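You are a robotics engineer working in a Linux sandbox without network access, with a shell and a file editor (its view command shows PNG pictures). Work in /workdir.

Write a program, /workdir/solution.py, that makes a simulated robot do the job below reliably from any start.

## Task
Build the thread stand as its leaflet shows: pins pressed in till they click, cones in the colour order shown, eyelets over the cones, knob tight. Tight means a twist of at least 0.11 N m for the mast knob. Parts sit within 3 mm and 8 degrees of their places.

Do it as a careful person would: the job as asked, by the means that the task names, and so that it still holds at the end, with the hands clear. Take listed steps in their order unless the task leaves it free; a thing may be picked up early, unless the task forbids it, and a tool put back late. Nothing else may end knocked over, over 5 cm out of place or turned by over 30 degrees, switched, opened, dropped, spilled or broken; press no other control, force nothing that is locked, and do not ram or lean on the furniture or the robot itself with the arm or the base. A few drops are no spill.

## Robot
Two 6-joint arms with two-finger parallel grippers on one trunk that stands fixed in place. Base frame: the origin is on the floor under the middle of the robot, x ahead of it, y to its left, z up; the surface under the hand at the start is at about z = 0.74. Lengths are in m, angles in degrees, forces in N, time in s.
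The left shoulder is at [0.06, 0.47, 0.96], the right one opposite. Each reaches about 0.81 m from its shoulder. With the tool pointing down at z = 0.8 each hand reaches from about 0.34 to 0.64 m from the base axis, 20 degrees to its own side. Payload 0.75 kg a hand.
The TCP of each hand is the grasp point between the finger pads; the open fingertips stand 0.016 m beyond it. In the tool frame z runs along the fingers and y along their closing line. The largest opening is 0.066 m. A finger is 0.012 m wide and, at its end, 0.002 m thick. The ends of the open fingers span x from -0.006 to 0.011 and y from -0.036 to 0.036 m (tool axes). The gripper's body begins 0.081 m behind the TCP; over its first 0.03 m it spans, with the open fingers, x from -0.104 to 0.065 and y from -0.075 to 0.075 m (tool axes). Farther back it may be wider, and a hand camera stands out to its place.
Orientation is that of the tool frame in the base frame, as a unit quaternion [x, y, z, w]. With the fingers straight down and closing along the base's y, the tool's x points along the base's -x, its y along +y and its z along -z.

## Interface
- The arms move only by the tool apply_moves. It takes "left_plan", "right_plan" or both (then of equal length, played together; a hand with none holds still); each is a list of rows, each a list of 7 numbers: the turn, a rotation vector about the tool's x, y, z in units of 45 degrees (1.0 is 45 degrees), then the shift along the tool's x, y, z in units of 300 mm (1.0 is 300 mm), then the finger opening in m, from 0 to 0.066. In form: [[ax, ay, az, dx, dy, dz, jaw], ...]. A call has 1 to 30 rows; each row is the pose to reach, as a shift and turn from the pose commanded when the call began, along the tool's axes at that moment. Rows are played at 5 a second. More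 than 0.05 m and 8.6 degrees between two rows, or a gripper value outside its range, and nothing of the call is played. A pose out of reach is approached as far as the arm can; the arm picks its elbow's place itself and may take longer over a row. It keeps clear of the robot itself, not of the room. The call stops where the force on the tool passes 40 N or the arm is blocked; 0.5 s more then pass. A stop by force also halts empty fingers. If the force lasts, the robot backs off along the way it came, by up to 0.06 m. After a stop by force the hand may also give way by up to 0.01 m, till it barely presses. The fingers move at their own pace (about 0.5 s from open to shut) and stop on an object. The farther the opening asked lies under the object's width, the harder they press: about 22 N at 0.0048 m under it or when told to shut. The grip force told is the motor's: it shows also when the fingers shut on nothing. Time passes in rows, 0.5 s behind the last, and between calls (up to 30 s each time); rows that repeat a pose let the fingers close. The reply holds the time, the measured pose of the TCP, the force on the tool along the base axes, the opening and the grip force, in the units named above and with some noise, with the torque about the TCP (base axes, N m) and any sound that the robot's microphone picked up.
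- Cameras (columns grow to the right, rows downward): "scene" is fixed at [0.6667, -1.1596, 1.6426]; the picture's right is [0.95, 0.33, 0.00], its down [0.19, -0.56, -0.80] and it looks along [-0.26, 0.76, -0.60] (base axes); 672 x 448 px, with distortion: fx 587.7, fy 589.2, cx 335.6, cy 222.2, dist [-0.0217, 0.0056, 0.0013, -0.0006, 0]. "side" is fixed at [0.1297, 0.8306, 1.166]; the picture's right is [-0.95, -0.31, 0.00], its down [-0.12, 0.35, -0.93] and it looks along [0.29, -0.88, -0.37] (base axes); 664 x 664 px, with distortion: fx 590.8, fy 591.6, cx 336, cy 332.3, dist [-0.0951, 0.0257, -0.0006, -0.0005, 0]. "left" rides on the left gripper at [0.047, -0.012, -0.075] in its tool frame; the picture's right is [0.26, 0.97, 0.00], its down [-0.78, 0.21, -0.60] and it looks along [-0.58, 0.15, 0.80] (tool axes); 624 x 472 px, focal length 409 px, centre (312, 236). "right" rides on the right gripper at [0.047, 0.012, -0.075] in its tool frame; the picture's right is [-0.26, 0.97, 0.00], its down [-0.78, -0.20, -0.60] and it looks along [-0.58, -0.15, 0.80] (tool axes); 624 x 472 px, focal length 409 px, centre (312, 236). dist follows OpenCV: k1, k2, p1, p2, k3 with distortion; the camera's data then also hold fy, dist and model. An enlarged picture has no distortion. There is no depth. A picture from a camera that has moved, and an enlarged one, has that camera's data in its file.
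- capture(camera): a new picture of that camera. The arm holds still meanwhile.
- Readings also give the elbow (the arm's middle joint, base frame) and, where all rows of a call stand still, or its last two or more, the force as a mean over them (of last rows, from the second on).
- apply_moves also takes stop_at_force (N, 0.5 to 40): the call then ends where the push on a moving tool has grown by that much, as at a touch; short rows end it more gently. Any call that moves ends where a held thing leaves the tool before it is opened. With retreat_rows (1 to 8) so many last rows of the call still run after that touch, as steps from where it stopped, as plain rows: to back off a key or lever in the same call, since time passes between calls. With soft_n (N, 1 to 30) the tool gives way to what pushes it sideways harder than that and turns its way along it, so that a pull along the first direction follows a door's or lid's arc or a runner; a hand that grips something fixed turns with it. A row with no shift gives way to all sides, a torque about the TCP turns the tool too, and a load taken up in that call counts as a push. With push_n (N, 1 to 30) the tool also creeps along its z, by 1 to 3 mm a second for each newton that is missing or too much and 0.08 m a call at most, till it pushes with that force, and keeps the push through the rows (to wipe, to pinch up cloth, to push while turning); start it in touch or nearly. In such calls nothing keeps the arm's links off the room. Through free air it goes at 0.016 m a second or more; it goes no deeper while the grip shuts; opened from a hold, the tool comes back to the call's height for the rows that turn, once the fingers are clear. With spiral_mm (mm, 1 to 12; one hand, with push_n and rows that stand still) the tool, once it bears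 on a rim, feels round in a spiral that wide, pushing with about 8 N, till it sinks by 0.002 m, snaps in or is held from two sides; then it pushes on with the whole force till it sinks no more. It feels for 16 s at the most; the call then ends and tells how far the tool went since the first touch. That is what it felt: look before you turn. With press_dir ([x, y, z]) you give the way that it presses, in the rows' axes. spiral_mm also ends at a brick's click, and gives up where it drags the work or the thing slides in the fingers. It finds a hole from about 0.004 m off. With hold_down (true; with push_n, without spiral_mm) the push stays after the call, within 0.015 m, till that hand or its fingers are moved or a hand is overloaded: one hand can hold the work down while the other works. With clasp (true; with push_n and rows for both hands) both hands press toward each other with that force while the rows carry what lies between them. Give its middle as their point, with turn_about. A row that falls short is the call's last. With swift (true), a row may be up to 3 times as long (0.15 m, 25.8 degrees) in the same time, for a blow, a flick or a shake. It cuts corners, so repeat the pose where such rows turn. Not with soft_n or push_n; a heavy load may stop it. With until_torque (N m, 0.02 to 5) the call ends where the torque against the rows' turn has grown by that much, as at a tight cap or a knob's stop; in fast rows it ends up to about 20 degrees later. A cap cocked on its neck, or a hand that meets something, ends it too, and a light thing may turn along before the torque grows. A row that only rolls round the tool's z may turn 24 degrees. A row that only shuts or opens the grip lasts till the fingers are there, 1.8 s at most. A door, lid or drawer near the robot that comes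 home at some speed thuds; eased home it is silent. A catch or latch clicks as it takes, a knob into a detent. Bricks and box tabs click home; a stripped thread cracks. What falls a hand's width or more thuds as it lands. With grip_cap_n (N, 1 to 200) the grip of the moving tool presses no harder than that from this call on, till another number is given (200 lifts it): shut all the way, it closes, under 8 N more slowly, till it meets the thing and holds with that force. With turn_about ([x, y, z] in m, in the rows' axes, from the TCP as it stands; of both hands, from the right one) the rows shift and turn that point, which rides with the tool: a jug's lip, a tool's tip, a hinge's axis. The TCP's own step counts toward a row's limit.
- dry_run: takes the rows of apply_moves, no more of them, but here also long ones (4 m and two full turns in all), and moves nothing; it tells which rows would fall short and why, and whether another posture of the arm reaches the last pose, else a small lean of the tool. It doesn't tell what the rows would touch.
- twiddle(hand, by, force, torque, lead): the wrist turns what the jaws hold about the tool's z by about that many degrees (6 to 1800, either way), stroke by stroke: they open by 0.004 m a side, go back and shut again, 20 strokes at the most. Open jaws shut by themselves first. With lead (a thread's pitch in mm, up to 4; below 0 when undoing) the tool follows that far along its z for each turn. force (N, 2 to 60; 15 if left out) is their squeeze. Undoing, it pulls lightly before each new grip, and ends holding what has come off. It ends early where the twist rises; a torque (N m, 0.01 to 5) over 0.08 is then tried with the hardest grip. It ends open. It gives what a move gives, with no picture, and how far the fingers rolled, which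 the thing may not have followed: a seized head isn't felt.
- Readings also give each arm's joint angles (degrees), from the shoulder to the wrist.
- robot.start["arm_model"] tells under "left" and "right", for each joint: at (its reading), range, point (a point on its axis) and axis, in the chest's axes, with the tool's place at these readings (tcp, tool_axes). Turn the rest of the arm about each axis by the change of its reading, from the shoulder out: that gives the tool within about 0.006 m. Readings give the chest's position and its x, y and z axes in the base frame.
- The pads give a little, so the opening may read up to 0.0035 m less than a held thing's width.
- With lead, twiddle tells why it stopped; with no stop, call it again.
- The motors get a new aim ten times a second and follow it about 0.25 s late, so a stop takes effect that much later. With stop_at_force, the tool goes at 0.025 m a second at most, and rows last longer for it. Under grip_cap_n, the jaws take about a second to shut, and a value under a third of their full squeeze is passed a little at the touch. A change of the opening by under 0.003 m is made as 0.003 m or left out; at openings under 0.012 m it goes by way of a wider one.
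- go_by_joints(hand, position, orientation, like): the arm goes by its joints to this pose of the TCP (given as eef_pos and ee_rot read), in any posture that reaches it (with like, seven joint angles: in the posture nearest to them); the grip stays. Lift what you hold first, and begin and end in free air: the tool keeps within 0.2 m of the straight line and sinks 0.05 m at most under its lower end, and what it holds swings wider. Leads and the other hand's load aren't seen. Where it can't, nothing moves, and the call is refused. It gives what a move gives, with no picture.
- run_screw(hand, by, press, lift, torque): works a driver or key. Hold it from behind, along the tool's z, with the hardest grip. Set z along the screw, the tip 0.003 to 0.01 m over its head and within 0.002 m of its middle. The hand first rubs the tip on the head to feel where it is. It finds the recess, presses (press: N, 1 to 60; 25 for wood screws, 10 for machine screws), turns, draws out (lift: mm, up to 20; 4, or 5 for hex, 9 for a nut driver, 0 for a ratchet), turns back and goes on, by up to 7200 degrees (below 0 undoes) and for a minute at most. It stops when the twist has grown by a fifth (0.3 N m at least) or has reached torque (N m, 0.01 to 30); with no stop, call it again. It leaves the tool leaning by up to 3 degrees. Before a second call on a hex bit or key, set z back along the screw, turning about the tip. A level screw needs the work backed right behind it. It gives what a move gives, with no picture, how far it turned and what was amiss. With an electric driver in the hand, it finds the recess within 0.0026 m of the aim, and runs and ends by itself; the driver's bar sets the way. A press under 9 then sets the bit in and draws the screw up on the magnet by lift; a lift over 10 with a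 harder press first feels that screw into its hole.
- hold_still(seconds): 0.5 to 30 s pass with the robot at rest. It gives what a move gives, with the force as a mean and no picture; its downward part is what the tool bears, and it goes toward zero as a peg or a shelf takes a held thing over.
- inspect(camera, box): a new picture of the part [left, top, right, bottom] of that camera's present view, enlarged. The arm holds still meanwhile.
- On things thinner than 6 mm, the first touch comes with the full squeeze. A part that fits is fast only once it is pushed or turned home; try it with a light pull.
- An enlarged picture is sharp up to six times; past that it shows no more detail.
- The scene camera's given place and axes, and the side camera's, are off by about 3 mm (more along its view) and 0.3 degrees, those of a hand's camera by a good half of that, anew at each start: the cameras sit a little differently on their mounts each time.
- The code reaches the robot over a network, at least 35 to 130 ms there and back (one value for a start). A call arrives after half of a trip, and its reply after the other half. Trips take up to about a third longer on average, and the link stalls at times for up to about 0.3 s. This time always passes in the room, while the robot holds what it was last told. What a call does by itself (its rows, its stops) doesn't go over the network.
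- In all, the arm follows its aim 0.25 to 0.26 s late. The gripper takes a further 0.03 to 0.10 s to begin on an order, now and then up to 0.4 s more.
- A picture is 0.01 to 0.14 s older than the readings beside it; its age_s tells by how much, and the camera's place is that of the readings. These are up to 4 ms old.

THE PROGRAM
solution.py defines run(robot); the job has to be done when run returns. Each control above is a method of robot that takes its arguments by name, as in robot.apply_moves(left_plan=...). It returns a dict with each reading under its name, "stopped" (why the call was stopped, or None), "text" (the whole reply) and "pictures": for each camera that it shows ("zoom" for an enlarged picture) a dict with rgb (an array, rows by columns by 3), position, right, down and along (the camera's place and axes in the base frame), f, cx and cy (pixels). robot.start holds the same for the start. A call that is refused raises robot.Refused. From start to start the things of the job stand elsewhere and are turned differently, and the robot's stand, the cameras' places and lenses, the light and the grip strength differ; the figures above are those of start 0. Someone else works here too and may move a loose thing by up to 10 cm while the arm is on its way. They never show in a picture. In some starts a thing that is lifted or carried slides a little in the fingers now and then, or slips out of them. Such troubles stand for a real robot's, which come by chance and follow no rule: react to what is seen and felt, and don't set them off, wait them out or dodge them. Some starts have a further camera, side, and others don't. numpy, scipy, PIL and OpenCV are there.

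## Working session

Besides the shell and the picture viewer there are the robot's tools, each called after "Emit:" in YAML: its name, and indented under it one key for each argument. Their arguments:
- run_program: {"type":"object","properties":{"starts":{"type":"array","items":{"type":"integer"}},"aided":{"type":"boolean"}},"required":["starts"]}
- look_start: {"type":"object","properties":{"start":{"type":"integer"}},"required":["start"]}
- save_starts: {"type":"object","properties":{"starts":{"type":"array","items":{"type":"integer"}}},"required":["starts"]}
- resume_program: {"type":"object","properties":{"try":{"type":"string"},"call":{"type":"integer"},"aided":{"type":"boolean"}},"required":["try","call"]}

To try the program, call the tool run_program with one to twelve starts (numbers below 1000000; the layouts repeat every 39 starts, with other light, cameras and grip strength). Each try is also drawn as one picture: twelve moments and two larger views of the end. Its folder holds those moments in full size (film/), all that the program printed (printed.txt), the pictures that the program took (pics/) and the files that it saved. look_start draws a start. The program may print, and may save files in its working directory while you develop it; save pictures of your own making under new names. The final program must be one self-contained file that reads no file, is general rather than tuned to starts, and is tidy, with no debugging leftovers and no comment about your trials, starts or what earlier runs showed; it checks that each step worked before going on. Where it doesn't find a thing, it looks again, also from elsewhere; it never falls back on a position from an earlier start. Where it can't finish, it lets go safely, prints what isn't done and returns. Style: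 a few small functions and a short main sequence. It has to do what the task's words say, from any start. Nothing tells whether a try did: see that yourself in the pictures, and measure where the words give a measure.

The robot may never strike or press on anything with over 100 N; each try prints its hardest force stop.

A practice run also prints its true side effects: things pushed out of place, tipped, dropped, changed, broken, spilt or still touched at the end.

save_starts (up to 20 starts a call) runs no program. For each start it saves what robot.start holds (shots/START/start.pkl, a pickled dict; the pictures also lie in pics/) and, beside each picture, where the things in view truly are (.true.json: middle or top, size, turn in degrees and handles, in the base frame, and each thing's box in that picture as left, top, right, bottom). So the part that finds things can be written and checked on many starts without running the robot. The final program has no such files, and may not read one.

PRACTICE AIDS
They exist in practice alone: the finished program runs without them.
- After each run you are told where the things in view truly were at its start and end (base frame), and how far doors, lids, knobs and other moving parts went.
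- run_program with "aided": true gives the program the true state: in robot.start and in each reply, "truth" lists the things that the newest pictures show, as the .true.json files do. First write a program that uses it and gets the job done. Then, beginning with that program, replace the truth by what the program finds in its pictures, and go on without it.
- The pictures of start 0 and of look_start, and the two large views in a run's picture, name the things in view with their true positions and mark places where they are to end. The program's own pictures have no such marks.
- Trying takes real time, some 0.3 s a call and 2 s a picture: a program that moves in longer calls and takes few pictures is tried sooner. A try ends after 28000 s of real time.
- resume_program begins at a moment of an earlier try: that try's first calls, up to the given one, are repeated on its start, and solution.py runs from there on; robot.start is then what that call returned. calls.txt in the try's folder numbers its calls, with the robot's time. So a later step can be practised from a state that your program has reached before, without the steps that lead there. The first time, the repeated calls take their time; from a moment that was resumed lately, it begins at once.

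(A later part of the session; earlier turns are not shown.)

View /workdir/view/a.png

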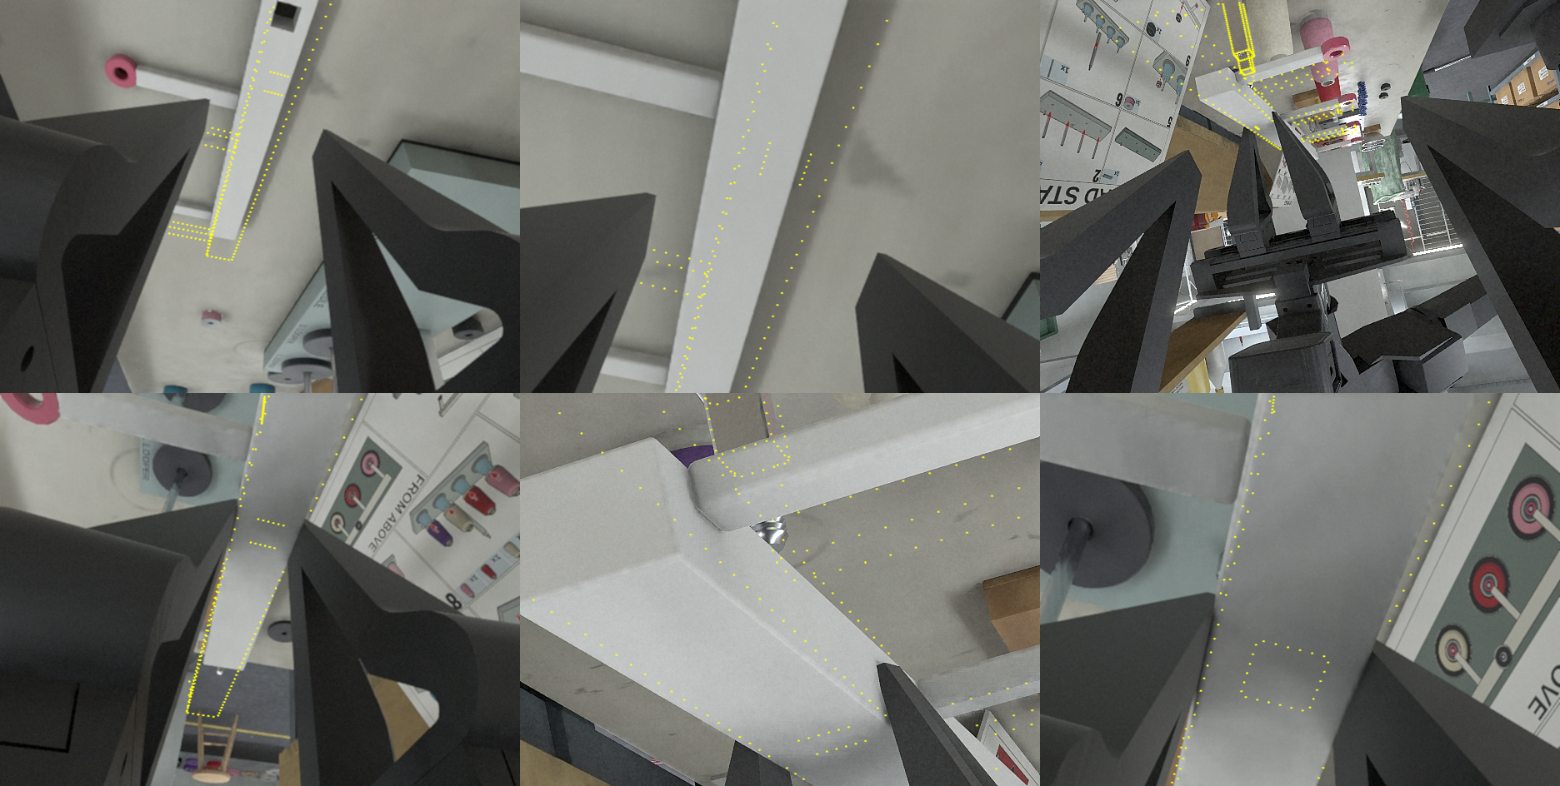

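```bash
cd /workdir; awk '/STEP 6/{p=1} p' runs/057_start49/log.txt | grep -v "locate base\|locate rack" | cut -c1-185 | head -70; ls runs/057_start49/see | tail -2
```

```text
STEP 6 guide bar cpu 472 wall 2456
PLAN guide bar at [359. 248. 740.] right cost 3.8 tilt 41 off -72 goal [  0.   0. 200.]
   LOOK 895 guide bar
   locate guide bar [0.84 0.7 ] [205. 201.] own [ 0.5 -0.7  0.1  0.2  0.  -0.2]
1548.9 r settle p [352.9 179.5 773.6] err [4.9 1.6 2.2] [ 0.2 -0.6 -0.2] F [-4.8 -8.2  1.9] M [-0.11, 0.07, 0.0] gap 0.0343 0.0  
1550.5 r settle p [348.2 178.2 771.3] err [ 0.3  0.3 -0.1] [ 0.2  0.1 -0.1] F [-4.5 -9.4  3.1] M [-0.03, 0.11, 0.04] gap 0.0343 0.1  
1551.8 r lower 5.3 p [348.5 180.  764.3] err [0.6 2.1 5.3] [ 0.8 -0.2  0.1] F [-1.   0.2  2.1] M [-0.1, 0.05, 0.0] gap 0.0343 0.0  
1552.9 r lower 2.8 p [348.9 178.6 761.8] err [1.  0.7 2.8] [ 0.3 -0.2 -0. ] F [-3.7 -7.3  1.5] M [0.06, -0.06, 0.03] gap 0.0343 0.1  
1553.7 r lower 1.8 p [348.8 177.9 760.7] err [ 0.8 -0.1  1.8] [ 0.  -0.2 -0. ] F [-4.2 -8.6  2.8] M [0.05, -0.07, 0.04] gap 0.0343 0.0  
1554.5 r lower -0.7 p [347.7 177.4 758.3] err [-0.3 -0.5 -0.7] [-0.1 -0.   0.1] F [-2.2 -4.4  2.6] M [0.06, 0.05, -0.07] gap 0.0343 0.0  
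1555.4 r gripped p [347.2 177.  757.8]  F [-3.79 -7.6   3.26] M [0.21, -0.09, -0.11] gap 0.0172 30.6  
   watch left merit 2.52 az 172 el 24 dist 0.22
   LOOK 907 guide bar
   locate mast [0.64 0.78 0.6  0.  ] [244.  96.  72.   0.] own [-0.2  0.1  0.  -0.   0.1 -0.5]
   locate mast [0.61 0.86 0.63 0.  ] [244.  96.  72.   0.] own [-0.1  0.1  0.   0.1  0.1  0.1]
   locate mast [0.67 0.55 0.52 0.  ] [244.  96.  72.   0.] own [ 7.3 -0.3  0.  -0.5 -4.2 -2.1]
   locate mast [0.56 0.   0.65 0.  ] [244.  96.  72.   0.] own [ 0.6  0.9 -0.   0.3  1.1  1.1]
   locate guide bar [0.82 0.87 0.94 0.95] [151.  85. 131.  45.] own [-0.7  0.1 -0.2 -0.6 -0.6  0.2]
   where guide bar [ 4.7 -4.1 34.5] lean [1.  0.1] yaw -0.2 sd [0.19 0.18 0.31] own [-0.7  0.1 -0.2 -0.6 -0.6  0.2]
1570.5 r settle p [544.7 -87.8 982.9] err [ 0.7  0.9 -7.1] [ 0.2  1.1 -0.2] F [-2.5 -1.7  3.3] M [0.3, 0.0, -0.15] gap 0.0172 30.2  
1572.3 r settle p [542.4 -89.4 986.9] err [-1.6 -0.7 -3.1] [-0.8 -0.2  0.4] F [2.5 1.6 1.7] M [-0.1, 0.12, 0.0] gap 0.0172 30.4  
1574.0 r settle p [543.9 -88.6 986.7] err [-0.1  0.1 -3.3] [-0.2  0.1  0.2] F [4.2 1.  1.5] M [-0.13, 0.1, 0.04] gap 0.0172 30.1  
1575.8 r settle p [542.3 -90.2 988.9] err [-1.7 -1.5 -1.2] [-0.2  0.2  0.3] F [-7.2 -4.  -3. ] M [-0.1, -0.06, -0.06] gap 0.0172 30.0  
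1577.0 r lower 3.6 p [543.9 -88.6 982.7] err [-0.   0.1  3.6] [ 0.1 -0.   0. ] F [-0.3 -0.2  2.1] M [-0.07, 0.12, 0.03] gap 0.0172 30.0  
1577.8 r lower 3.3 p [543.9 -88.6 982.4] err [-0.   0.1  3.3] [ 0.  -0.2  0.3] F [ 0.8 -0.6  1.1] M [-0.08, 0.07, -0.02] gap 0.0172 29.3  
1578.5 r lower 0.6 p [544.1 -88.6 979.6] err [0.1 0.1 0.6] [-0.  -0.1  0. ] F [2.7 0.6 1.8] M [-0.05, 0.14, 0.01] gap 0.0172 30.2  
   LOOK 918 guide bar
   locate mast [0.69 0.82 0.65 0.  ] [219.  85.  78.   0.] own [-0.4  0.2  0.1  0.1  0.2 -2.2]
   locate guide bar [0.78 0.88 0.97 0.97] [180.  84. 129.  65.] own [-0.8 -0.1 -0.7 -0.5 -2.1  0.4]
   where guide bar [ 0.8  0.3 18.7] lean [ 0.  -1.3] yaw 2.0 sd [0.2  0.17 0.28] own [-0.8 -0.1 -0.7 -0.5 -2.1  0.4]
1582.0 r lower 9.0 p [542.5 -87.1 973.5] err [1.7 1.4 9. ] [ 0.4 -0.7  0. ] F [9.7 4.6 0. ] M [0.05, 0.06, 0.09] gap 0.0172 30.4  
1583.1 r lower 7.1 p [542.6 -85.7 971.6] err [1.8 2.8 7.1] [ 1.  -0.6 -0.2] F [5.1 3.1 5.8] M [0.22, 0.08, 0.01] gap 0.0172 30.1  
1584.1 r lower 6.3 p [541.4 -85.9 970.8] err [0.5 2.5 6.3] [ 0.8 -0.4  0.1] F [4.2 0.4 6.4] M [0.24, 0.11, -0.02] gap 0.0172 30.1  
1585.1 r lower 5.4 p [541.9 -87.1 969.9] err [1.1 1.4 5.4] [ 0.5 -0.3 -0.2] F [-0.6  0.2  4.6] M [0.37, -0.07, -0.01] gap 0.0172 30.5  
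1585.8 r eased p [541.  -87.6 969.7] err [0.2 0.8 5.2] [ 0.3 -0.1 -0.2] F [-2.1 -1.9 -2.8] M [-0.01, 0.01, 0.02] gap 0.0172 30.0  
   LOOK 928 guide bar
   locate mast [0.71 0.71 0.58 0.  ] [232.  87. 115.   7.] own [-0.5  0.2  0.1  0.1  0.2 -3.8]
   locate mast [0.61 0.64 0.64 0.  ] [232.  87. 115.   7.] own [-0.5  0.3  0.1  0.2  0.3  1.2]
   locate mast [0.67 0.76 0.67 0.  ] [232.  87. 115.   7.] own [-1.2 -0.3 -0.1 -0.1  0.3 -3.5]
   locate mast [0.64 0.58 0.66 0.  ] [232.  87. 115.   7.] own [-0.5  1.5 -0.2  0.5  0.2  0.7]
   locate guide bar [0.8  0.88 0.96 1.  ] [168.  83. 105.  31.] own [-1.2 -0.6 -1.  -0.4 -5.2  0.4]
   where guide bar [ 2.7  1.1 29.7] lean [-0.7 -3.3] yaw 1.4 sd [0.21 0.17 0.26] own [-1.2 -0.6 -1.  -0.4 -5.2  0.4]
1591.6 r settle p [539.6 -85.2 983.2] err [ 1.5  2.2 10.7] [ 1.3 -0.7 -0.3] F [-2.4 -3.   3.1] M [0.25, -0.04, -0.15] gap 0.0172 30.0  
1593.4 r settle p [538.9 -86.8 976.4] err [0.8 0.6 3.9] [ 0.1 -0.4 -0.4] F [2.1 0.  5.6] M [0.27, 0.05, -0.01] gap 0.0172 29.5  
1595.2 r settle p [538.2 -86.4 973.3] err [0.1 1.  0.8] [0.2 0.1 0.1] F [3.1 0.6 5.5] M [0.22, 0.08, -0.03] gap 0.0172 30.1  
1596.9 r settle p [537.8 -86.5 971.2] err [-0.3  0.8 -1.3] [-0.   0.2  0. ] F [4.  0.7 3.7] M [0.24, 0.08, -0.02] gap 0.0172 30.5  
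1598.1 r lower 4.9 p [537.1 -86.5 969.2] err [-1.   0.9  4.9] [ 0.2 -0.1  0.1] F [8.5 5.3 4.2] M [0.25, 0.03, -0.01] gap 0.0172 30.5  
1599.1 r lower 2.6 p [538.2 -87.8 966.9] err [ 0.1 -0.4  2.6] [-0.1 -0.5  0. ] F [0.8 0.  4.9] M [0.29, 0.09, 0.01] gap 0.0172 30.3  
1599.9 r lower 1.0 p [537.8 -87.6 965.2] err [-0.3 -0.3  1. ] [-0.3 -0.1  0.1] F [-1.2 -0.4  1.5] M [0.09, 0.06, 0.05] gap 0.0172 29.4  
1600.7 r eased p [537.7 -87.7 965.2] err [-0.4 -0.4  0.9] [-0.3 -0.1  0.2] F [2.6 1.7 3. ] M [0.22, -0.03, -0.09] gap 0.0172 30.2  
   LOOK 940 guide bar
   locate mast [0.53 0.61 0.42 0.  ] [176.  56.  70.  17.] own [-0.6  0.3  0.1 -0.  -0.3 -5.8]
   locate mast [0.56 0.42 0.52 0.  ] [176.  56.  70.  17.] own [-0.6  0.4  0.1 -0.1  0.6 -1.1]
   locate mast [0.59 0.84 0.53 0.  ] [176.  56.  70.  17.] own [ 7.9 -0.5 -0.1 -0.3 -3.3 -4. ]
   locate mast [0.6  0.84 0.51 0.  ] [176.  56.  70.  17.] own [ 8.1  0.5 -0.  -0.  -3.3 -4.2]
   locate guide bar [0.83 0.92 0.94 0.96] [207.  77. 124.  65.] own [ -2.2  -0.   -1.1  -0.4 -21.7   0.3]
   where guide bar [ 0.7 -1.6 21.5] lean [  0.9 -16.1] yaw 2.3 sd [0.22 0.17 0.25] own [ -2.2  -0.   -1.1  -0.4 -21.7   0.3]
   LOOK 945 guide bar
   locate mast [0.63 0.7  0.58 0.  ] [159.  78.  83.   0.] own [-0.3  0.2  0.1  0.2 -0.7 -7.5]
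   locate mast [0.63 0.68 0.58 0.  ] [159.  78.  83.   0.] own [-0.3  0.2  0.1  0.  -0.8 -4.9]
   locate mast [0.61 0.7  0.5  0.  ] [159.  78.  83.   0.] own [ 1.1 -1.3 -0.2 -0.4 -1.1 -5.4]
   locate mast [0.64 0.48 0.71 0.  ] [159.  78.  83.   0.] own [ 5.4  0.6  0.   0.1 -2.2  2. ]
   locate guide bar [0.75 0.76 0.92 0.6 ] [193.  64. 126.  69.] own [  1.3  -0.1  -1.6  -0.4 -27.5   0.4]
   where guide bar [-1.4 -2.3 22.6] lean [ 0.8 -5.3] yaw 1.9 sd [0.24 0.16 0.24] own [  1.3  -0.1  -1.6  -0.4 -27.5   0.4]
Trying again: the guide bar has turned in the fingers.
1608.6 r MISHAP guide bar p [532.4 -83.  979.7]  F [-9.7 -6.4 -0.2] M [0.18, -0.13, 0.05] gap 0.0172 29.8  
   believed [539. -19. 967.] text: time_s: 1608.6 left_eef_pos: [0.4382, -0.0072, 1.0275] left_ee_rot: [0.085, 0.932, -0.082, 0.341] left_contact_force: [0.6, 0.7, -0.2] left_moment: [0
   truth [('guide bar', [0.518, -0.015, 0.973], [0.28, 0.076, 0.012], -96.0)]
STATE mishap3835 call 950
1614.5 r ease 40.8 p [532.2 -84.4 983.9] err [ -0.2  -1.4 -40.8] [-0.8  0.5  0.2] F [2.5 0.6 1.1] M [-0.09, 0.07, 0.08] gap 0.0172 30.4  
3504_mishap.jpg
3835_mishap.jpg
```

```bash
cd /workdir; for s in 10 15 28 38 60; do echo "== $s"; awk '/STEP 7/{p=1} p' runs/057_start$s/log.txt | grep "where\|caught\|lower\|eased\|Trying\|PLAN" | cut -c1-125 | tail -14; done
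```

```text
== 10
PLAN knob at [390. -28. 740.] right cost 0.7 tilt 41 off 0 goal [  0.   0. 218.]
873.5 r lower 0.6 p [385.2 -25.7 761.8] err [0.3 0.5 0.6] [ 0.  -0.1 -0. ] F [-1.7 -7.1  2.2] M [0.04, 0.06, 0.08] gap 0.04 0
   where knob [ 2.   1.  20.7] lean [-0.2 -1.6] yaw 43.9 sd [0.17 0.18 0.18] own [-1.4  0.3 -0.  -0.8 -1.2  0.7]
898.5 r lower 0.5 p [539.6 -19.1 984.1] err [-0.2  0.6  0.5] [-0.3  0.   0. ] F [ 7.4  7.8 -0.1] M [-0.04, 0.08, -0.08] gap 0
   where knob [-0.2  0.1  0.9] lean [-0.7 -1. ] yaw 42.6 sd [0.16 0.17 0.18] own [-1.2  0.5  0.2 -1.  -2.6  0.8]
Trying INJECT retry after good entry
   caught? rise 7.9 raised 0.77 home 0.51
913.1 r lower -0.3 p [539.6 -18.2 983.8] err [-0.4  0.7 -0.3] [-0.4  0.3  0.1] F [9.3 8.8 1.2] M [-0.06, 0.16, 0.04] gap 0.02
   where knob [-0.7 -0.7  1.1] lean [-0.2 -0.4] yaw -0.3 sd [0.16 0.2  0.18] own [-0.7 -0.7  1.1  0.4 -0.2 -0.3]
== 15
580.6 r lower -0.1 p [320.5  57.6 761.4] err [-0.  -0.4 -0.1] [-0.1 -0.1  0.2] F [-2.3 -9.   1.5] M [-0.04, 0.03, 0.02] gap 0
   where knob [-0.6 -1.6 20.4] lean [-0.3  0. ] yaw 47.4 sd [0.17 0.2  0.18] own [ 0.4 -0.5  1.1 -0.1 -0.6  0.1]
609.0 r lower 2.4 p [498.5  35.2 987.9] err [-0.5  0.7  2.4] [-0.1 -0.1  0.1] F [2.1 2.6 2. ] M [-0.06, 0.09, -0.05] gap 0.02
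609.8 r lower 1.5 p [499.7  34.4 986.9] err [ 0.7 -0.   1.5] [0.2 0.1 0. ] F [ 6.8  6.8 -0.1] M [-0.06, 0.01, 0.02] gap 0.023
610.7 r eased p [499.8  33.7 988.2] err [ 0.8 -0.7  2.7] [0.1 0.1 0. ] F [-3.6 -4.3 -2.8] M [0.04, -0.01, 0.01] gap 0.0234 13
   where knob [ 0.3 -0.8  5.9] lean [0.7 0.2] yaw 48.0 sd [0.16 0.18 0.19] own [-0.4 -0.3 -1.1 -0.2 -0.2  0.2]
   caught? rise 15.2 raised 0.27 home 0.79
   where knob [ 3.   1.4 16.4] lean [-0.6 -0.6] yaw 47.7 sd [0.18 0.2  0.19] own [-1.1 -0.3 -0.4 -0.3 -0.7  0.3]
630.5 r lower 0.8 p [499.7  33.8 984.1] err [1.  0.3 0.8] [ 0.1  0.  -0. ] F [0.1 0.2 1.1] M [-0.08, 0.06, -0.01] gap 0.0234 
   where knob [0.1 0.  0.9] lean [ 0.  -1.2] yaw 47.6 sd [0.15 0.18 0.19] own [-0.6  0.1  0.1 -0.8 -1.4  0.8]
Trying INJECT retry after good entry
   caught? rise 8.1 raised 0.73 home 0.40
640.4 r lower 1.5 p [498.   35.3 985.6] err [-1.6  1.3  1.5] [-0.1  0.3 -0. ] F [6.7 8.7 0.5] M [-0.06, 0.16, 0.05] gap 0.023
   where knob [-0.1 -0.1  0.5] lean [-0.4 -0.8] yaw -0.4 sd [0.17 0.22 0.19] own [-0.1 -0.1  0.5  0.8 -0.4 -0.4]
== 28
   where cream cone [-2.8 -0.3 17.5] lean [-0.1  0.1] yaw -48.6 sd [0.53 0.97 0.8 ] own [ 0.5 -1.3 -1.5  0.3 -0.1  0.6]
558.6 l lower 1.7 p [364.   81.7 831.6] err [ 1.1 -0.   1.7] [-0.1  0.1  0.4] F [0.2 1.5 5.4] M [0.12, -0.07, 0.01] gap 0.045
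559.4 l eased p [363.8  81.8 831.7] err [0.9 0.2 1.7] [-0.1  0.3  0.3] F [-1.2  1.9 -1.1] M [-0.03, -0.14, -0.02] gap 0.0456 
   where cream cone [ 0.3 -0.1  0.2] lean [0.1 0. ] yaw -0.4 sd [0.49 0.92 0.23] own [ 0.3 -0.1  0.2 -0.   0.1 -0.4]
PLAN knob at [653. 241. 740.] left cost 1.4 tilt 33 off 0 goal [  0.   0. 218.]
576.4 l lower 2.5 p [650.1 241.7 764.3] err [ 1.1 -0.2  2.5] [-0.2 -0.3  0.2] F [-7.4  3.5  2.3] M [-0.01, -0.03, -0.04] gap 
577.2 l lower -0.5 p [649.3 241.9 761.3] err [ 0.3 -0.  -0.5] [-0.1 -0.   0. ] F [ 0.3 -0.5  2. ] M [0.03, 0.09, 0.05] gap 0.
   where knob [-1.8 -1.9 25.3] lean [ 0.9 -0.8] yaw -38.4 sd [0.17 0.17 0.19] own [-2.6 -1.4 -3.   0.5  1.3 -0.1]
605.7 l lower 1.4 p [597.8  84.  982.3] err [ 0.5 -0.4  1.4] [-0.1 -0.1  0.1] F [11.9 -7.8  2.1] M [0.1, 0.05, 0.01] gap 0.02
   where knob [ 4.2 -2.6 -2.3] lean [ 0.9 -1.1] yaw -37.9 sd [0.21 0.19 0.21] own [-3.3 -0.6  3.   0.3  2.6  0. ]
Trying INJECT retry after good entry
   caught? rise 6.6 raised 0.54 home 0.36
618.9 l lower -0.7 p [593.8  87.3 984.5] err [ 0.4 -0.1 -0.7] [0.2 0.  0. ] F [ 9.9 -7.2  0.5] M [0.08, 0.21, 0.0] gap 0.0225
   where knob [ 0.9 -0.6  0.7] lean [-0.4 -0. ] yaw -0.2 sd [0.18 0.18 0.18] own [ 0.9 -0.6  0.7  0.  -0.4 -0.2]
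== 38
Trying again: the knob is not where it was thought to be.
PLAN knob at [361. -82. 740.] left cost 0.7 tilt 41 off 0 goal [  0.   0. 218.]
720.1 l lower 0.4 p [359.2 -80.9 761.3] err [1.4 0.2 0.4] [-0.   0.1  0.5] F [-1.4  7.1  3.6] M [0.09, 0.05, 0.06] gap 0.0401
   where knob [-5.2  3.4 18.8] lean [ 0.6 -1.1] yaw -37.8 sd [0.19 0.15 0.18] own [ 4.1 -1.1 -0.7 -0.   1.6  0. ]
747.9 l lower 4.0 p [608.2  79.7 990.4] err [ 0.  -1.1  4. ] [-0.2  0.  -0.1] F [ 9.9 -8.   2. ] M [0.14, 0.08, -0.04] gap 0.
749.0 l lower 4.0 p [608.4  79.7 990.6] err [ 0.2 -1.1  4.2] [-0.2  0.  -0.1] F [ 4.1 -3.3  0.3] M [0.13, 0.04, 0.0] gap 0.02
750.0 l lower -0.7 p [608.   81.  985.7] err [-0.2  0.2 -0.7] [ 0.1 -0.   0.1] F [ 8.8 -7.2  0.8] M [0.05, 0.07, -0.03] gap 0
   where knob [0.8 1.  3.3] lean [-0.5  0.1] yaw -39.3 sd [0.18 0.14 0.18] own [ 1.8 -0.4 -2.1 -0.1  1.2  0.1]
Trying INJECT retry after good entry
   caught? rise 12.8 raised 0.36 home 0.78
   where knob [-0.4 -1.4 13.6] lean [-0.6 -0. ] yaw -40.3 sd [0.18 0.15 0.18] own [ 1.6 -0.6 -2.3 -0.2  1.1  0. ]
763.8 l lower 0.0 p [608.7  81.1 983.6] err [-0.4 -0.4  0. ] [-0.6  0.1  0.1] F [ 0.1 -0.4  2.6] M [0.06, 0.0, -0.05] gap 0.0
   where knob [-0.2 -0.1  0.6] lean [ 0.8 -0.2] yaw -39.3 sd [0.18 0.15 0.18] own [ 2.  -0.4 -1.9 -0.5  2.2  0.3]
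   where knob [0.2 0.3 0.4] lean [0.  0.6] yaw 0.7 sd [0.18 0.15 0.17] own [ 0.2  0.3  0.4 -0.6  0.   0.7]
== 60
1024.1 l lower 3.6 p [501.6  29.9 988.4] err [ 1.2 -0.5  3.6] [-0.5 -0.4  0.1] F [ 1.2 -0.8  4.4] M [-0.08, -0.02, 0.02] gap 
1024.9 l lower 3.6 p [501.   30.4 988.4] err [0.5 0.  3.6] [-0.3 -0.2  0.1] F [-0.4 -0.2  5.6] M [-0.08, 0.01, 0.05] gap 0.02
1025.7 l lower 3.6 p [501.   30.4 988.5] err [0.5 0.  3.7] [-0.3 -0.2  0.1] F [-0.1  1.8  6.1] M [-0.08, 0.0, 0.07] gap 0.022
1026.5 l eased p [500.3  30.4 988.5] err [-0.2  0.   3.7] [-0.2  0.   0.1] F [ 1.4 -1.6 -0.2] M [0.03, 0.02, 0.03] gap 0.0228
   where knob [ 1.5 -1.3  7. ] lean [ 0.3 -1.2] yaw -47.9 sd [0.17 0.16 0.18] own [-1.3 -0.1 -1.8 -0.1  2.   0.1]
   caught? rise 11.8 raised 0.44 home 0.74
   where knob [ 0.  -0.5 12.6] lean [-0.5 -0.9] yaw -47.4 sd [0.17 0.15 0.17] own [-1.1  0.3 -1.6 -0.7  2.2  0.5]
1042.5 l lower 2.5 p [500.5  32.7 985.2] err [1.4 0.1 2.5] [-0.  -0.2  0. ] F [ 5.4 -6.2  1.2] M [0.06, 0.08, 0.1] gap 0.0228
1043.3 l lower 1.9 p [499.9  32.3 984.6] err [ 0.8 -0.3  1.9] [-0.2 -0.1  0. ] F [ 7.9 -6.   1.3] M [0.1, 0.03, -0.05] gap 0.
1044.2 l eased p [500.   32.1 984.9] err [ 0.9 -0.5  2.2] [-0.3 -0.2  0. ] F [ 0.7 -0.1 -0.7] M [0.01, 0.06, 0.01] gap 0.0228
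   where knob [0.6 0.2 3.4] lean [-0.   0.8] yaw -47.3 sd [0.17 0.15 0.17] own [-1.2  0.4 -1.7 -0.5  2.1  0.4]
1050.7 l lower 1.1 p [499.7  32.2 983.7] err [0.6 0.7 1.1] [-0.  -0.1  0.1] F [-6.   6.  -1.3] M [-0.12, -0.03, 0.11] gap 0.0
1051.5 l eased p [499.3  32.3 982.6] err [ 0.2  0.9 -0. ] [ 0.2  0.  -0. ] F [-0.5  0.4 -2.7] M [-0.17, -0.03, -0.02] gap 0.0
   where knob [ 0.2 -0.   0.5] lean [0.5 0.6] yaw -0.1 sd [0.17 0.16 0.16] own [ 0.2 -0.   0.5 -0.6  0.5 -0.1]
```

```bash
cd /workdir && wc -l src/*.py && cat src/h_handle.py
```

```text
  164 src/a_geometry.py
  149 src/b_shapes.py
  314 src/c_vision.py
  168 src/d_arm.py
   61 src/dev.py
   99 src/e_plan.py
  177 src/f_cell.py
  167 src/g_grasp.py
  396 src/h_handle.py
  156 src/i_job.py
 1851 total


# ---------------------------------------------------------------- handling

IN_HAND, ON_TABLE = np.array([2, .3, 2, .7, 3, .7]), np.array([3, 3, .2, .1, .1, 2])
DRAGGED = np.array([1, 1, 0, 0, 0, .4])
WOBBLE = {MAST: np.array([(0, 0, 0, .2, .2, 1), (3, 3, .3, 1, 1, 2)]),
          BAR: np.array([(.2, .2, .1, .3, .3, 1.5), (.3, .3, .2, .5, .5, 4)])}


def moves(thing):
    """A small and a big move that a thing may have made unseen, in mm and degrees."""
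    if thing.parent in thing.cell.arms:
        return IN_HAND, np.array([7, .5, 7, 1, 10, 1])
    if thing.shape in (BASE, RACK):
        return .5 * DRAGGED, 8 * DRAGGED
    if thing.placed and thing.shape in WOBBLE:
        return WOBBLE[thing.shape]
    return .4 * ON_TABLE, np.array([3, 3, 5, 2, 2, 6]) if thing.seat and thing.seat.depth else 3 * ON_TABLE


def locate(views, *things):
    """Fits things to pictures, allowing for a small move or for a big one; tells whether they showed."""
    belief, outcomes, pairs = things[0].belief, [], list(product(views, things))
    x, cov, counts = belief.x, belief.cov, np.array([view.count(thing) + 1e-9 for view, thing in pairs])
    convincing = .5 + 25 / counts.sum() if things[0].placed or things[0].shape in (BASE, RACK) else 0
    for big, order in product((0, 1), (1, -1)):
        belief.x, belief.cov = x.copy(), cov.copy()
        for size, part in [(big, 1), (0, .3)]:
            for thing in things:
                thing.loosen(part * moves(thing)[size])
            shares = [measure(view, thing, .4) for view, thing in pairs[::order]]
        share = np.average(shares[::order], weights=np.sqrt(counts))
        outcomes.append(((share - .12) * (share > convincing) if big else share, belief.x, belief.cov))
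        LOCATE(things[0], shares[::order], share, counts)  # dev
        if share > .7:
            break
    merit, belief.x, belief.cov = max(outcomes, key=lambda outcome: outcome[0])
    return merit > .2


def gone(views, *things):
    """Locates things; tells whether they are missing from pictures that should show them well."""
    return not locate(views, *things) and sum(view.count(thing) for view, thing in product(views, things)) > 200


def look(arms, thing, point, half):
    """Measures a thing and all that lies round a point, in whole and in enlarged pictures."""
    LOOK(arms, thing, point, half)  # dev
    cell, views = thing.cell, [arm.snap() for arm in arms[::-1]]
    views += [view.enlarged(point, half) for view in views]
    near = [other for other in cell.parts if other.parent not in cell.arms and other.distance(point) < half + .06]
    supports = [[block] for block in (cell.base, cell.rack) if block in near]
    if thing.parent in cell.arms and thing.seat.parent is cell.mast:
        supports.append([cell.mast] + [cell.bar] * cell.bar.placed)
    for support in supports:
        if gone(views, *support):
            raise Trouble(f'the {support[0].name} has moved')
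    for other in near:
        if other not in sum(supports, [thing]):
            other.loosen(moves(other)[0] * (other.placed and other.shape in WOBBLE))
            for view in views:
                measure(view, other, .4)
    if not locate(views, thing):
        raise Trouble(f'the {thing.name} is not where it was thought to be')


def watch(arm, thing, point, across):
    """Brings a free arm to where its camera sees a point across the line of sight that an arm's camera has now."""
    cell, other, count, arm.jaw = arm.cell, arm.other, 1200, OPEN
    turn, tilt, distance, right, down = cell.random.uniform((-1, -.2, .15, -.14, -.4), (1, 1.1, .36, .14, .15), (count, 5)).T
    tools = pointing(0 * Z, heading(point - arm.shoulder) + turn, tilt)
    cameras, rays = tools @ arm.mount(), unit(np.c_[right, down, np.ones(count)])
    tools = shift(point - carry(cameras, (rays * distance[:, None])[:, None])[:, 0]) @ tools
    q = solve(arm.root(), tools)
    eyes = (tools @ arm.mount())[:, :3, 3]
    fine = reachable(q) & (unit(eyes - point)[:, 2] > (.35 if thing.shape is BAR else -1))
    fine[fine] = clearance(arm, q[fine]) > .04
    eyes, hand = eyes[fine], body(other, other.joints(), other.gap, loaded=False)
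    marks = point + np.concatenate([around(5) * .008 + Z * z for z in (.001, .012, .024)])
    crossed = unit(point - (across.pose() @ across.mount())[:3, 3])
    merits = [in_sight(cell, eye, marks, hand, [thing]).mean() ** 3 * (.15 + norm(np.cross(crossed, unit(point - eye))) ** 2)
              * (1 - .5 * unit(point - eye)[2] ** 2) / (.2 + norm(point - eye)) for eye in eyes]
    for k in np.argsort(merits)[:-4:-1]:
        with suppress(Trouble):
            go(arm, tools[fine][k])
            WATCH(arm, merits[k], eyes[k] - point)  # dev
            return True
    return False


def lower(arm, tool, slack):
    """Lowers the tool step by step till it's near a pose, and eases off if it is held up; gives how far above it stops."""
    stalls, height = 0, (arm.pose() - tool)[2, 3]
    while stalls < 3 and height > slack:
        arm.slide(shift(max(height - .012, 0) * Z) @ tool, .1, push=-2.5 * stalls * Z, free=False)
        before, height = height, min(height, (arm.pose() - tool)[2, 3])
        stalls = stalls + 1 if height > before - 2 * MM else 0
        SHOW(arm, f'lower {height / MM:.1f}', tool)  # dev
    if stalls:
        arm.slide(arm.pose(), .1, free=False)
        SHOW(arm, 'eased', tool)  # dev
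    return min(height, (arm.pose() - tool)[2, 3])


def ease_out(arm, tool):
    """Draws a thing up step by step, with a wriggle where it sticks; tells whether the tool gets to a pose."""
    stalls, depth = 0, (tool - arm.pose())[2, 3]
    while stalls < 4 and depth > 4 * MM:
        offsets = np.r_[stalls * MM * around(8), [0 * Z]] - max(depth - (.003 if stalls else .01), 0) * Z
        arm.follow((solve(arm.root(), shift(offsets) @ tool), .04 if stalls else .1), push=2 * stalls * Z, free=False)
        before, depth = depth, min(depth, (tool - arm.pose())[2, 3])
        stalls = stalls + 1 if depth > before - 2 * MM else 0
        SHOW(arm, f'ease {depth / MM:.1f}', tool)  # dev
    return depth <= 4 * MM


def draw_out(arm, thing, hold):
    """Lifts a gripped thing free; puts it back if the rack or the base that it stood in comes along."""
    start, support, stood, free = arm.pose(), thing.parent, thing.local(), shift(lift(thing) * Z) @ arm.pose()
    wedges = thing.shape in RODS and thing.seat and thing.seat.depth
    thing.suppose(start @ inv(hold), IN_HAND, arm)
    arm.took_at, arm.mishaps = start, 0
    lifted = ease_out(arm, free) if wedges else arm.slide(free, .35, free=False)
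    if not lifted or wedges and (view := arm.snap()).count(support) > 60 and not locate([view], support):
        if lower(arm, start, 2 * MM) < 4 * MM:
            thing.suppose(support.pose() @ stood if support else start @ inv(hold), 1, support)
        raise Trouble(f'the {thing.name} does not come free')
    thing.seat = None


def pick(arm, thing, grip):
    ways = HANDLING[thing.shape]
    hold = ways.turns[rate(arm, thing, thing.pose(), lift(thing), ways.grips[[grip]]).argmin()] @ ways.grips[grip]
    arm.jaw = opening(thing, .016)
    go(arm, thing.pose() @ hold @ shift(-.05 * Z))
    thing.loosen(ON_TABLE * (thing.pose()[2, 3] < TABLE + .003))
    look([arm], thing, (thing.pose() @ hold)[:3, 3], .03 + ways.width / 2)
    tool = thing.pose() @ hold
    arm.settle(shift(.012 * Z) @ tool, (1.5 * MM, 5 * MM), legs=[(arm.line(shift(.017 * Z) @ tool), .5)])
    if lower(arm, shift(-.5 * MM * Z) @ tool, 1.5 * MM) > 4.5 * MM:
        raise Trouble(f'the fingers do not get round the {thing.name}')
    SEE(thing.cell, 'before grip', tool[:3, 3])  # dev
    shut = arm.grip(0, grip_cap_n=ways.force)
    SHOW(arm, 'gripped')  # dev
    if not (shut and .7 * ways.width - MM < arm.gap < 1.1 * ways.width + 2 * MM):
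        raise Trouble(f'the {thing.name} was missed')
    draw_out(arm, thing, ways.grips[grip])


def sight(arms, thing, seat, height):
    """Measures a held thing against its seat, from a second side if its own hand can't see it there; gives its offset."""
    point, half = seat.pose(height)[:3, 3], .018 + HANDLING[thing.shape].width / 2
    look(arms, thing, point, half)
    if seat.lean and arms[1:] and watch(arms[1], thing, point, arms[1]):
        WHERE(thing, seat)  # dev
        view = arms[1].snap()
        for view, part in product([view, view.enlarged(point, half)], [seat.parent, thing]):
            measure(view, part, .4)
    WHERE(thing, seat)  # dev
    return (thing.pose() - seat.pose())[:3, 3]


def askew(thing):
    """Whether a held thing, other than a rod, has swung too far between the fingers to be set on anything."""
    return thing.shape not in RODS and abs(thing.belief.x[thing.slots][4]) > 15 * DEG


def caught(arms, knob):
    """Whether a knob that is raised from the mast has caught the thread, so that the guide bar shows raised as well."""
    bar, views, rise = knob.cell.bar, [arm.snap() for arm in arms], (knob.pose() - knob.seat.pose(MM))[2, 3]
    spread = np.diag(np.r_[2 * MM, 2 * MM, MM, .5 * DEG, .5 * DEG, 2 * DEG] ** 2)
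    raised, home = (np.mean([align(view, bar, inv(view.camera()) @ shift(z * Z) @ bar.pose(), spread)[2] for view in views])
                    for z in (rise, 0))
    print(f'   caught? rise {rise / MM:.1f} raised {raised:.2f} home {home:.2f}')  # dev
    return raised > home + .1


def raise_off(arms, thing, tool, height, lean):
    """Raises a thing from a rim and tells whether it came; a knob that has caught the thread is lowered again."""
    threaded = thing.seat.depth and thing.shape is KNOB
    arms[0].slide(tool(height + (.006 if threaded else .012), lean), .3)
    if threaded and caught(arms, thing):
        lower(arms[0], tool(thing.seat.drop), 2 * MM)
        return False
    return True


def enter(arms, thing, seat, tool):
    """Sets a held thing just over its seat and lowers it, and again, a little aside, where it rests on a rim."""
    arm, height, foot, way = arms[0], max(seat.depth, seat.drop), thing.local()[:3, 3], seat.way
    for attempt in range(12):
        sight(arms, thing, seat, height + .006)
        hover, nudge = tool(height + .015, way[0][1]), shift(arm.cell.random.normal(0, .15 * MM * attempt, 3) * (X + Y))
        if seat.depth and askew(thing) or (np.abs(hover - arm.pose())[:3] > [.45, .45, .45, .04]).any():
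            raise Trouble(f'the {thing.name} has turned in the fingers')
        if (np.abs(hover - arm.pose())[:3] > [.08, .08, .08, .012]).any():
            arm.settle(hover, (4 * MM, 6 * MM), foot)
            continue
        path = [nudge @ tool(height + rise * MM, lean, offset) for rise, lean, offset in way]
        arm.settle(path[0], (seat.play, 3.5 * MM), foot)
        if path[1:]:
            arm.follow((np.concatenate([arm.line(end, start) for start, end in pairwise(path)]), .06), free=False)
        SEE(thing.cell, 'over mouth', seat.pose(height)[:3, 3])  # dev
        if lower(arm, nudge @ tool(max(height - 8 * MM, seat.drop)), 2 * MM) < 6 * MM and not seat.depth:
            return
        offset = sight(arms, thing, seat, height)
        centred = norm(offset[:2]) < seat.play + 1.2 * MM + .2 * np.clip(seat.depth - offset[2], 0, .012)
        if seat.depth and centred and offset[2] < max(height - 3.5 * MM, seat.drop + 3 * MM):
            height, way = seat.drop + lower(arm, tool(seat.drop), 2 * MM), STRAIGHT
            if height < max(seat.drop + 4 * MM, seat.depth - .022):
                return
            if height > seat.depth - 3.5 * MM:
                height, way = seat.depth, seat.way
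        if not raise_off(arms, thing, tool, height, way[0][1]):
            return
    raise Trouble(f'the {thing.name} does not go in')


def press(arm, thing, tool):
    """Presses down harder and harder until the thing clicks, and once more. One that fell may be upside down."""
    for force in range(8, 40, 4):
        clicked = arm.clicked
        if not arm.slide(shift(min((arm.pose() - tool)[2, 3], 0) * Z) @ tool, .08, push=-force * Z, free=False) or clicked:
            break
        SHOW(arm, f'press {force}', tool)  # dev
    arm.slide(shift(2 * MM * Z) @ arm.pose(), .08, free=False)
    if not arm.clicked:
        if thing.ends_unknown:
            thing.origin = thing.origin @ thing.shape.end_for_end
        raise Trouble(f'the {thing.name} did not click')


def put(arm, thing, seat):
    def tool(height, lean=0, offset=0):
        return seat.approach(arm, height, lean, offset) @ turn @ inv(thing.local())

    ways = HANDLING[thing.shape]
    turn = ways.turns[rate_seat(arm, thing, seat, inv(thing.local())[None]).argmin()]
    go(arm, tool(seat.depth + .015, seat.lean))
    arms = [arm, arm.other] if seat.depth and watch(arm.other, thing, seat.pose(seat.depth)[:3, 3], arm) else [arm]
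    thing.seat, arm.clicked = seat, False
    enter(arms, thing, seat, tool)
    if seat.clicks:
        press(arm, thing, tool(0))
    SEE(thing.cell, 'lowered', seat.pose()[:3, 3])  # dev
    thing.suppose(seat.pose(), (1, 1, 1.5, .5, .5, 1) if seat.depth else ON_TABLE, seat.parent)
    arm.grip(max(opening(thing, .006), arm.gap + .006))
    arm.slide(arm.pose() @ shift(-.05 * Z), .5)
    look(arms, thing, thing.point(np.minimum(1.4 * thing.shape.middle, 70) * Z), .018 + ways.width / 2)
    WHERE(thing, seat)  # dev


def take_stock(arm, variety=0):
    """Looks over an arm's half of the table, and follows the base and the rack if they have moved; gives the pictures."""
    views = look_round(arm, variety)
    for block in (arm.cell.base, arm.cell.rack):
        if gone(sorted(views, key=lambda view: -view.count(block))[:4], block):
            seek_block(block, views, block.pose(), .15)
    return views


def close_ups(thing, pose, views):
    """Enlarged pictures of where a lost thing may be, from the places that showed it best."""
    thing.suppose(pose, 0)
    best, enlarged = sorted(views, key=lambda view: -view.count(thing))[:4], []
    for view in sorted(best, key=lambda view: view.arm.side):
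        with suppress(Trouble):
            park(view.arm.other)
            go(view.arm, view.arm.pose(reading=view.q))
            enlarged.append(view.arm.snap().enlarged(thing.point(thing.shape.middle), .6 * thing.shape.span + .015))
    park_both(view.arm)
    thing.suppose(shift(-Z), 0)
    return enlarged


def candidates(thing, views, middle, reach):
    """Poses, likeliest first, of a thing that may have fallen: upright or tipped, on the table, the base or the rack."""
    cell, shape, found = thing.cell, thing.shape, []
    for tilt, ground in product(HANDLING[shape].tilts, (TABLETOP, BASE, RACK)):
        scored = zip(*sightings(cell, views, shape, middle, reach, tilt, ground))
        found += [(score, pose) for score, pose in scored if cell.room(carry(pose, shape.middle[None] * MM), thing) > 0][:3]
    poses = [pose for _, pose in sorted(found, key=lambda sighting: -sighting[0])]
    if shape is PIN:
        return [pose @ shape.end_for_end if pose[0, 2] > 0 else pose for pose in poses]
    return poses + [pose @ shape.end_for_end for pose in poses if shape is MAST]


def spot(thing, views, middle, reach):
    """Finds a thing that lies flat or askew near a point; takes a closer look where the pictures leave a doubt."""
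    def confirmed(views, poses):
        return any(identify(thing, views, poses, (slack, slack, *sigmas, 8), .55) for sigmas in [(.3, .2, .2), (6, 8, 8)])

    shape, poses = thing.shape, candidates(thing, views, middle, reach)
    slack = 4 + 70 * shape.span * (not shape.round)
    if shape not in RODS and confirmed(views, poses):
        return True
    for _ in range(2):
        offsets = [norm(carry(pose - poses[0], shape.middle[None] * MM)) for pose in poses]
        near, poses = ([pose for pose, offset in zip(poses, offsets) if (offset < .045) == side] for side in (True, False))
        if near and (enlarged := close_ups(thing, near[0], views)) and confirmed(enlarged, near):
            return True
    return False


def raise_onto_ground(thing):
    """Lifts the pose of a thing that seems sunk into what it lies on."""
    for _ in range(8):
        points = carry(thing.pose(), thing.shape.edges[::5, 0])
        if min(thing.cell.base.distance(points).min(), thing.cell.rack.distance(points).min(), points[:, 2].min() - TABLE) < 0:
            thing.origin = shift(.5 * MM * Z) @ thing.origin


def on_seat(thing, seat, views):
    """Finds a thing that has dropped onto its seat, all the way or part of it, or that hangs askew at the mouth."""
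    mated = [seat.pose(height) for height in np.arange(0, seat.depth, .012)]
    hung = [seat.pose(seat.depth - .004) @ twist(np.r_[0 * Z, 35 * DEG * way]) for way in around(8)]
    return (adopt(thing, views, mated, (1, 1, 4, 2, 2, 1), .45, seat.parent)
            or seat.depth and thing.shape is PAD and adopt(thing, views, hung, (2, 2, 3, 10, 10, 1), .45, seat.parent))


def find_again(thing, seat):
    """Looks from above for a thing that is not where it was thought to be: at its seat, then ever farther off."""
    cell, last, views = thing.cell, thing.point(), []
    thing.suppose(shift(-Z), 0)
    for variety, reach in [(0, .2), (1, .4), (1, .9)]:
        for arm in sorted(cell.arms, key=lambda arm: norm(arm.shoulder - last)):
            views += take_stock(arm, variety)
            thing.seat = seat if on_seat(thing, seat, views) else None
            if thing.seat:
                return
            if spot(thing, views, last, reach):
                thing.ends_unknown |= thing.shape is PIN and thing.pose()[2, 2] < .7
                return raise_onto_ground(thing)
    raise Trouble(f'the {thing.name} is lost')


def get_clear(arm, thing):
    """Takes a hand straight out of a seat with what it holds, or back from what it has lost, and then up."""
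    with suppress(Trouble):
        if arm.held and thing.seat and ease_out(arm, shift(lift(thing) * Z) @ arm.pose()):
            thing.seat = None
    if not arm.held:
        arm.grip(max(opening(thing, .016), arm.gap))
        arm.slide(arm.pose() @ shift(-.03 * Z), .5)
    for height in (.1, .05):
        with suppress(Trouble):
            return go(arm, shift(height * Z) @ arm.pose())


def put_back(arm, thing):
    """Sets a thing that sits badly in the fingers down where it was taken."""
    with suppress(Trouble):
        go(arm, shift(.1 * Z) @ arm.took_at)
        lower(arm, arm.took_at, 2 * MM)
        thing.suppose(thing.pose(), 0)
    thing.seat = None
    get_clear(arm, thing)


def recover(arm, thing, seat):
    """Gets clear after a mishap, and finds out where things are now."""
    get_clear(arm, thing)
    arm.mishaps += 1
    if arm.held and (askew(thing) or arm.mishaps > 1 and thing.shape not in RODS or not toward([thing], seat)):
        put_back(arm, thing)
    if arm.held:
        thing.loosen(moves(thing)[1])
        take_stock(arm.other)
    else:
        park_both(arm)
        find_again(thing, thing.seat or seat)


def install(things, goal):
    """Brings one of these like things to a seat, by way of a relay if need be, and tries again after a mishap."""
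    things = [thing for thing in things if not thing.placed]
    for _ in range(10):
        _, thing, arm, grip, seat = plan(things, goal)
        PLAN(_, thing, arm, grip, seat, goal)  # dev
        try:
            if thing.parent is not arm:
                pick(arm, thing, grip)
            put(arm, thing, seat)
            park_both(arm.other)
        except Trouble as trouble:
            print(f'Trying again: {trouble}.')
            MISHAP(arm, thing)  # dev
            recover(arm, thing, seat)
        if thing.seat is goal and (thing.pose() - goal.pose())[2, 3] < 3 * MM and (arm.clicked or not goal.clicks):
            if goal.depth:
                thing.placed = True
                thing.suppose(goal.pose(), (goal.play / MM / 4, goal.play / MM / 4, .1, .3, .3, 1), goal.parent)
            return
        things = [thing] if thing in things else things
    raise Trouble(f'the {things[0].name} is not in its place')
```

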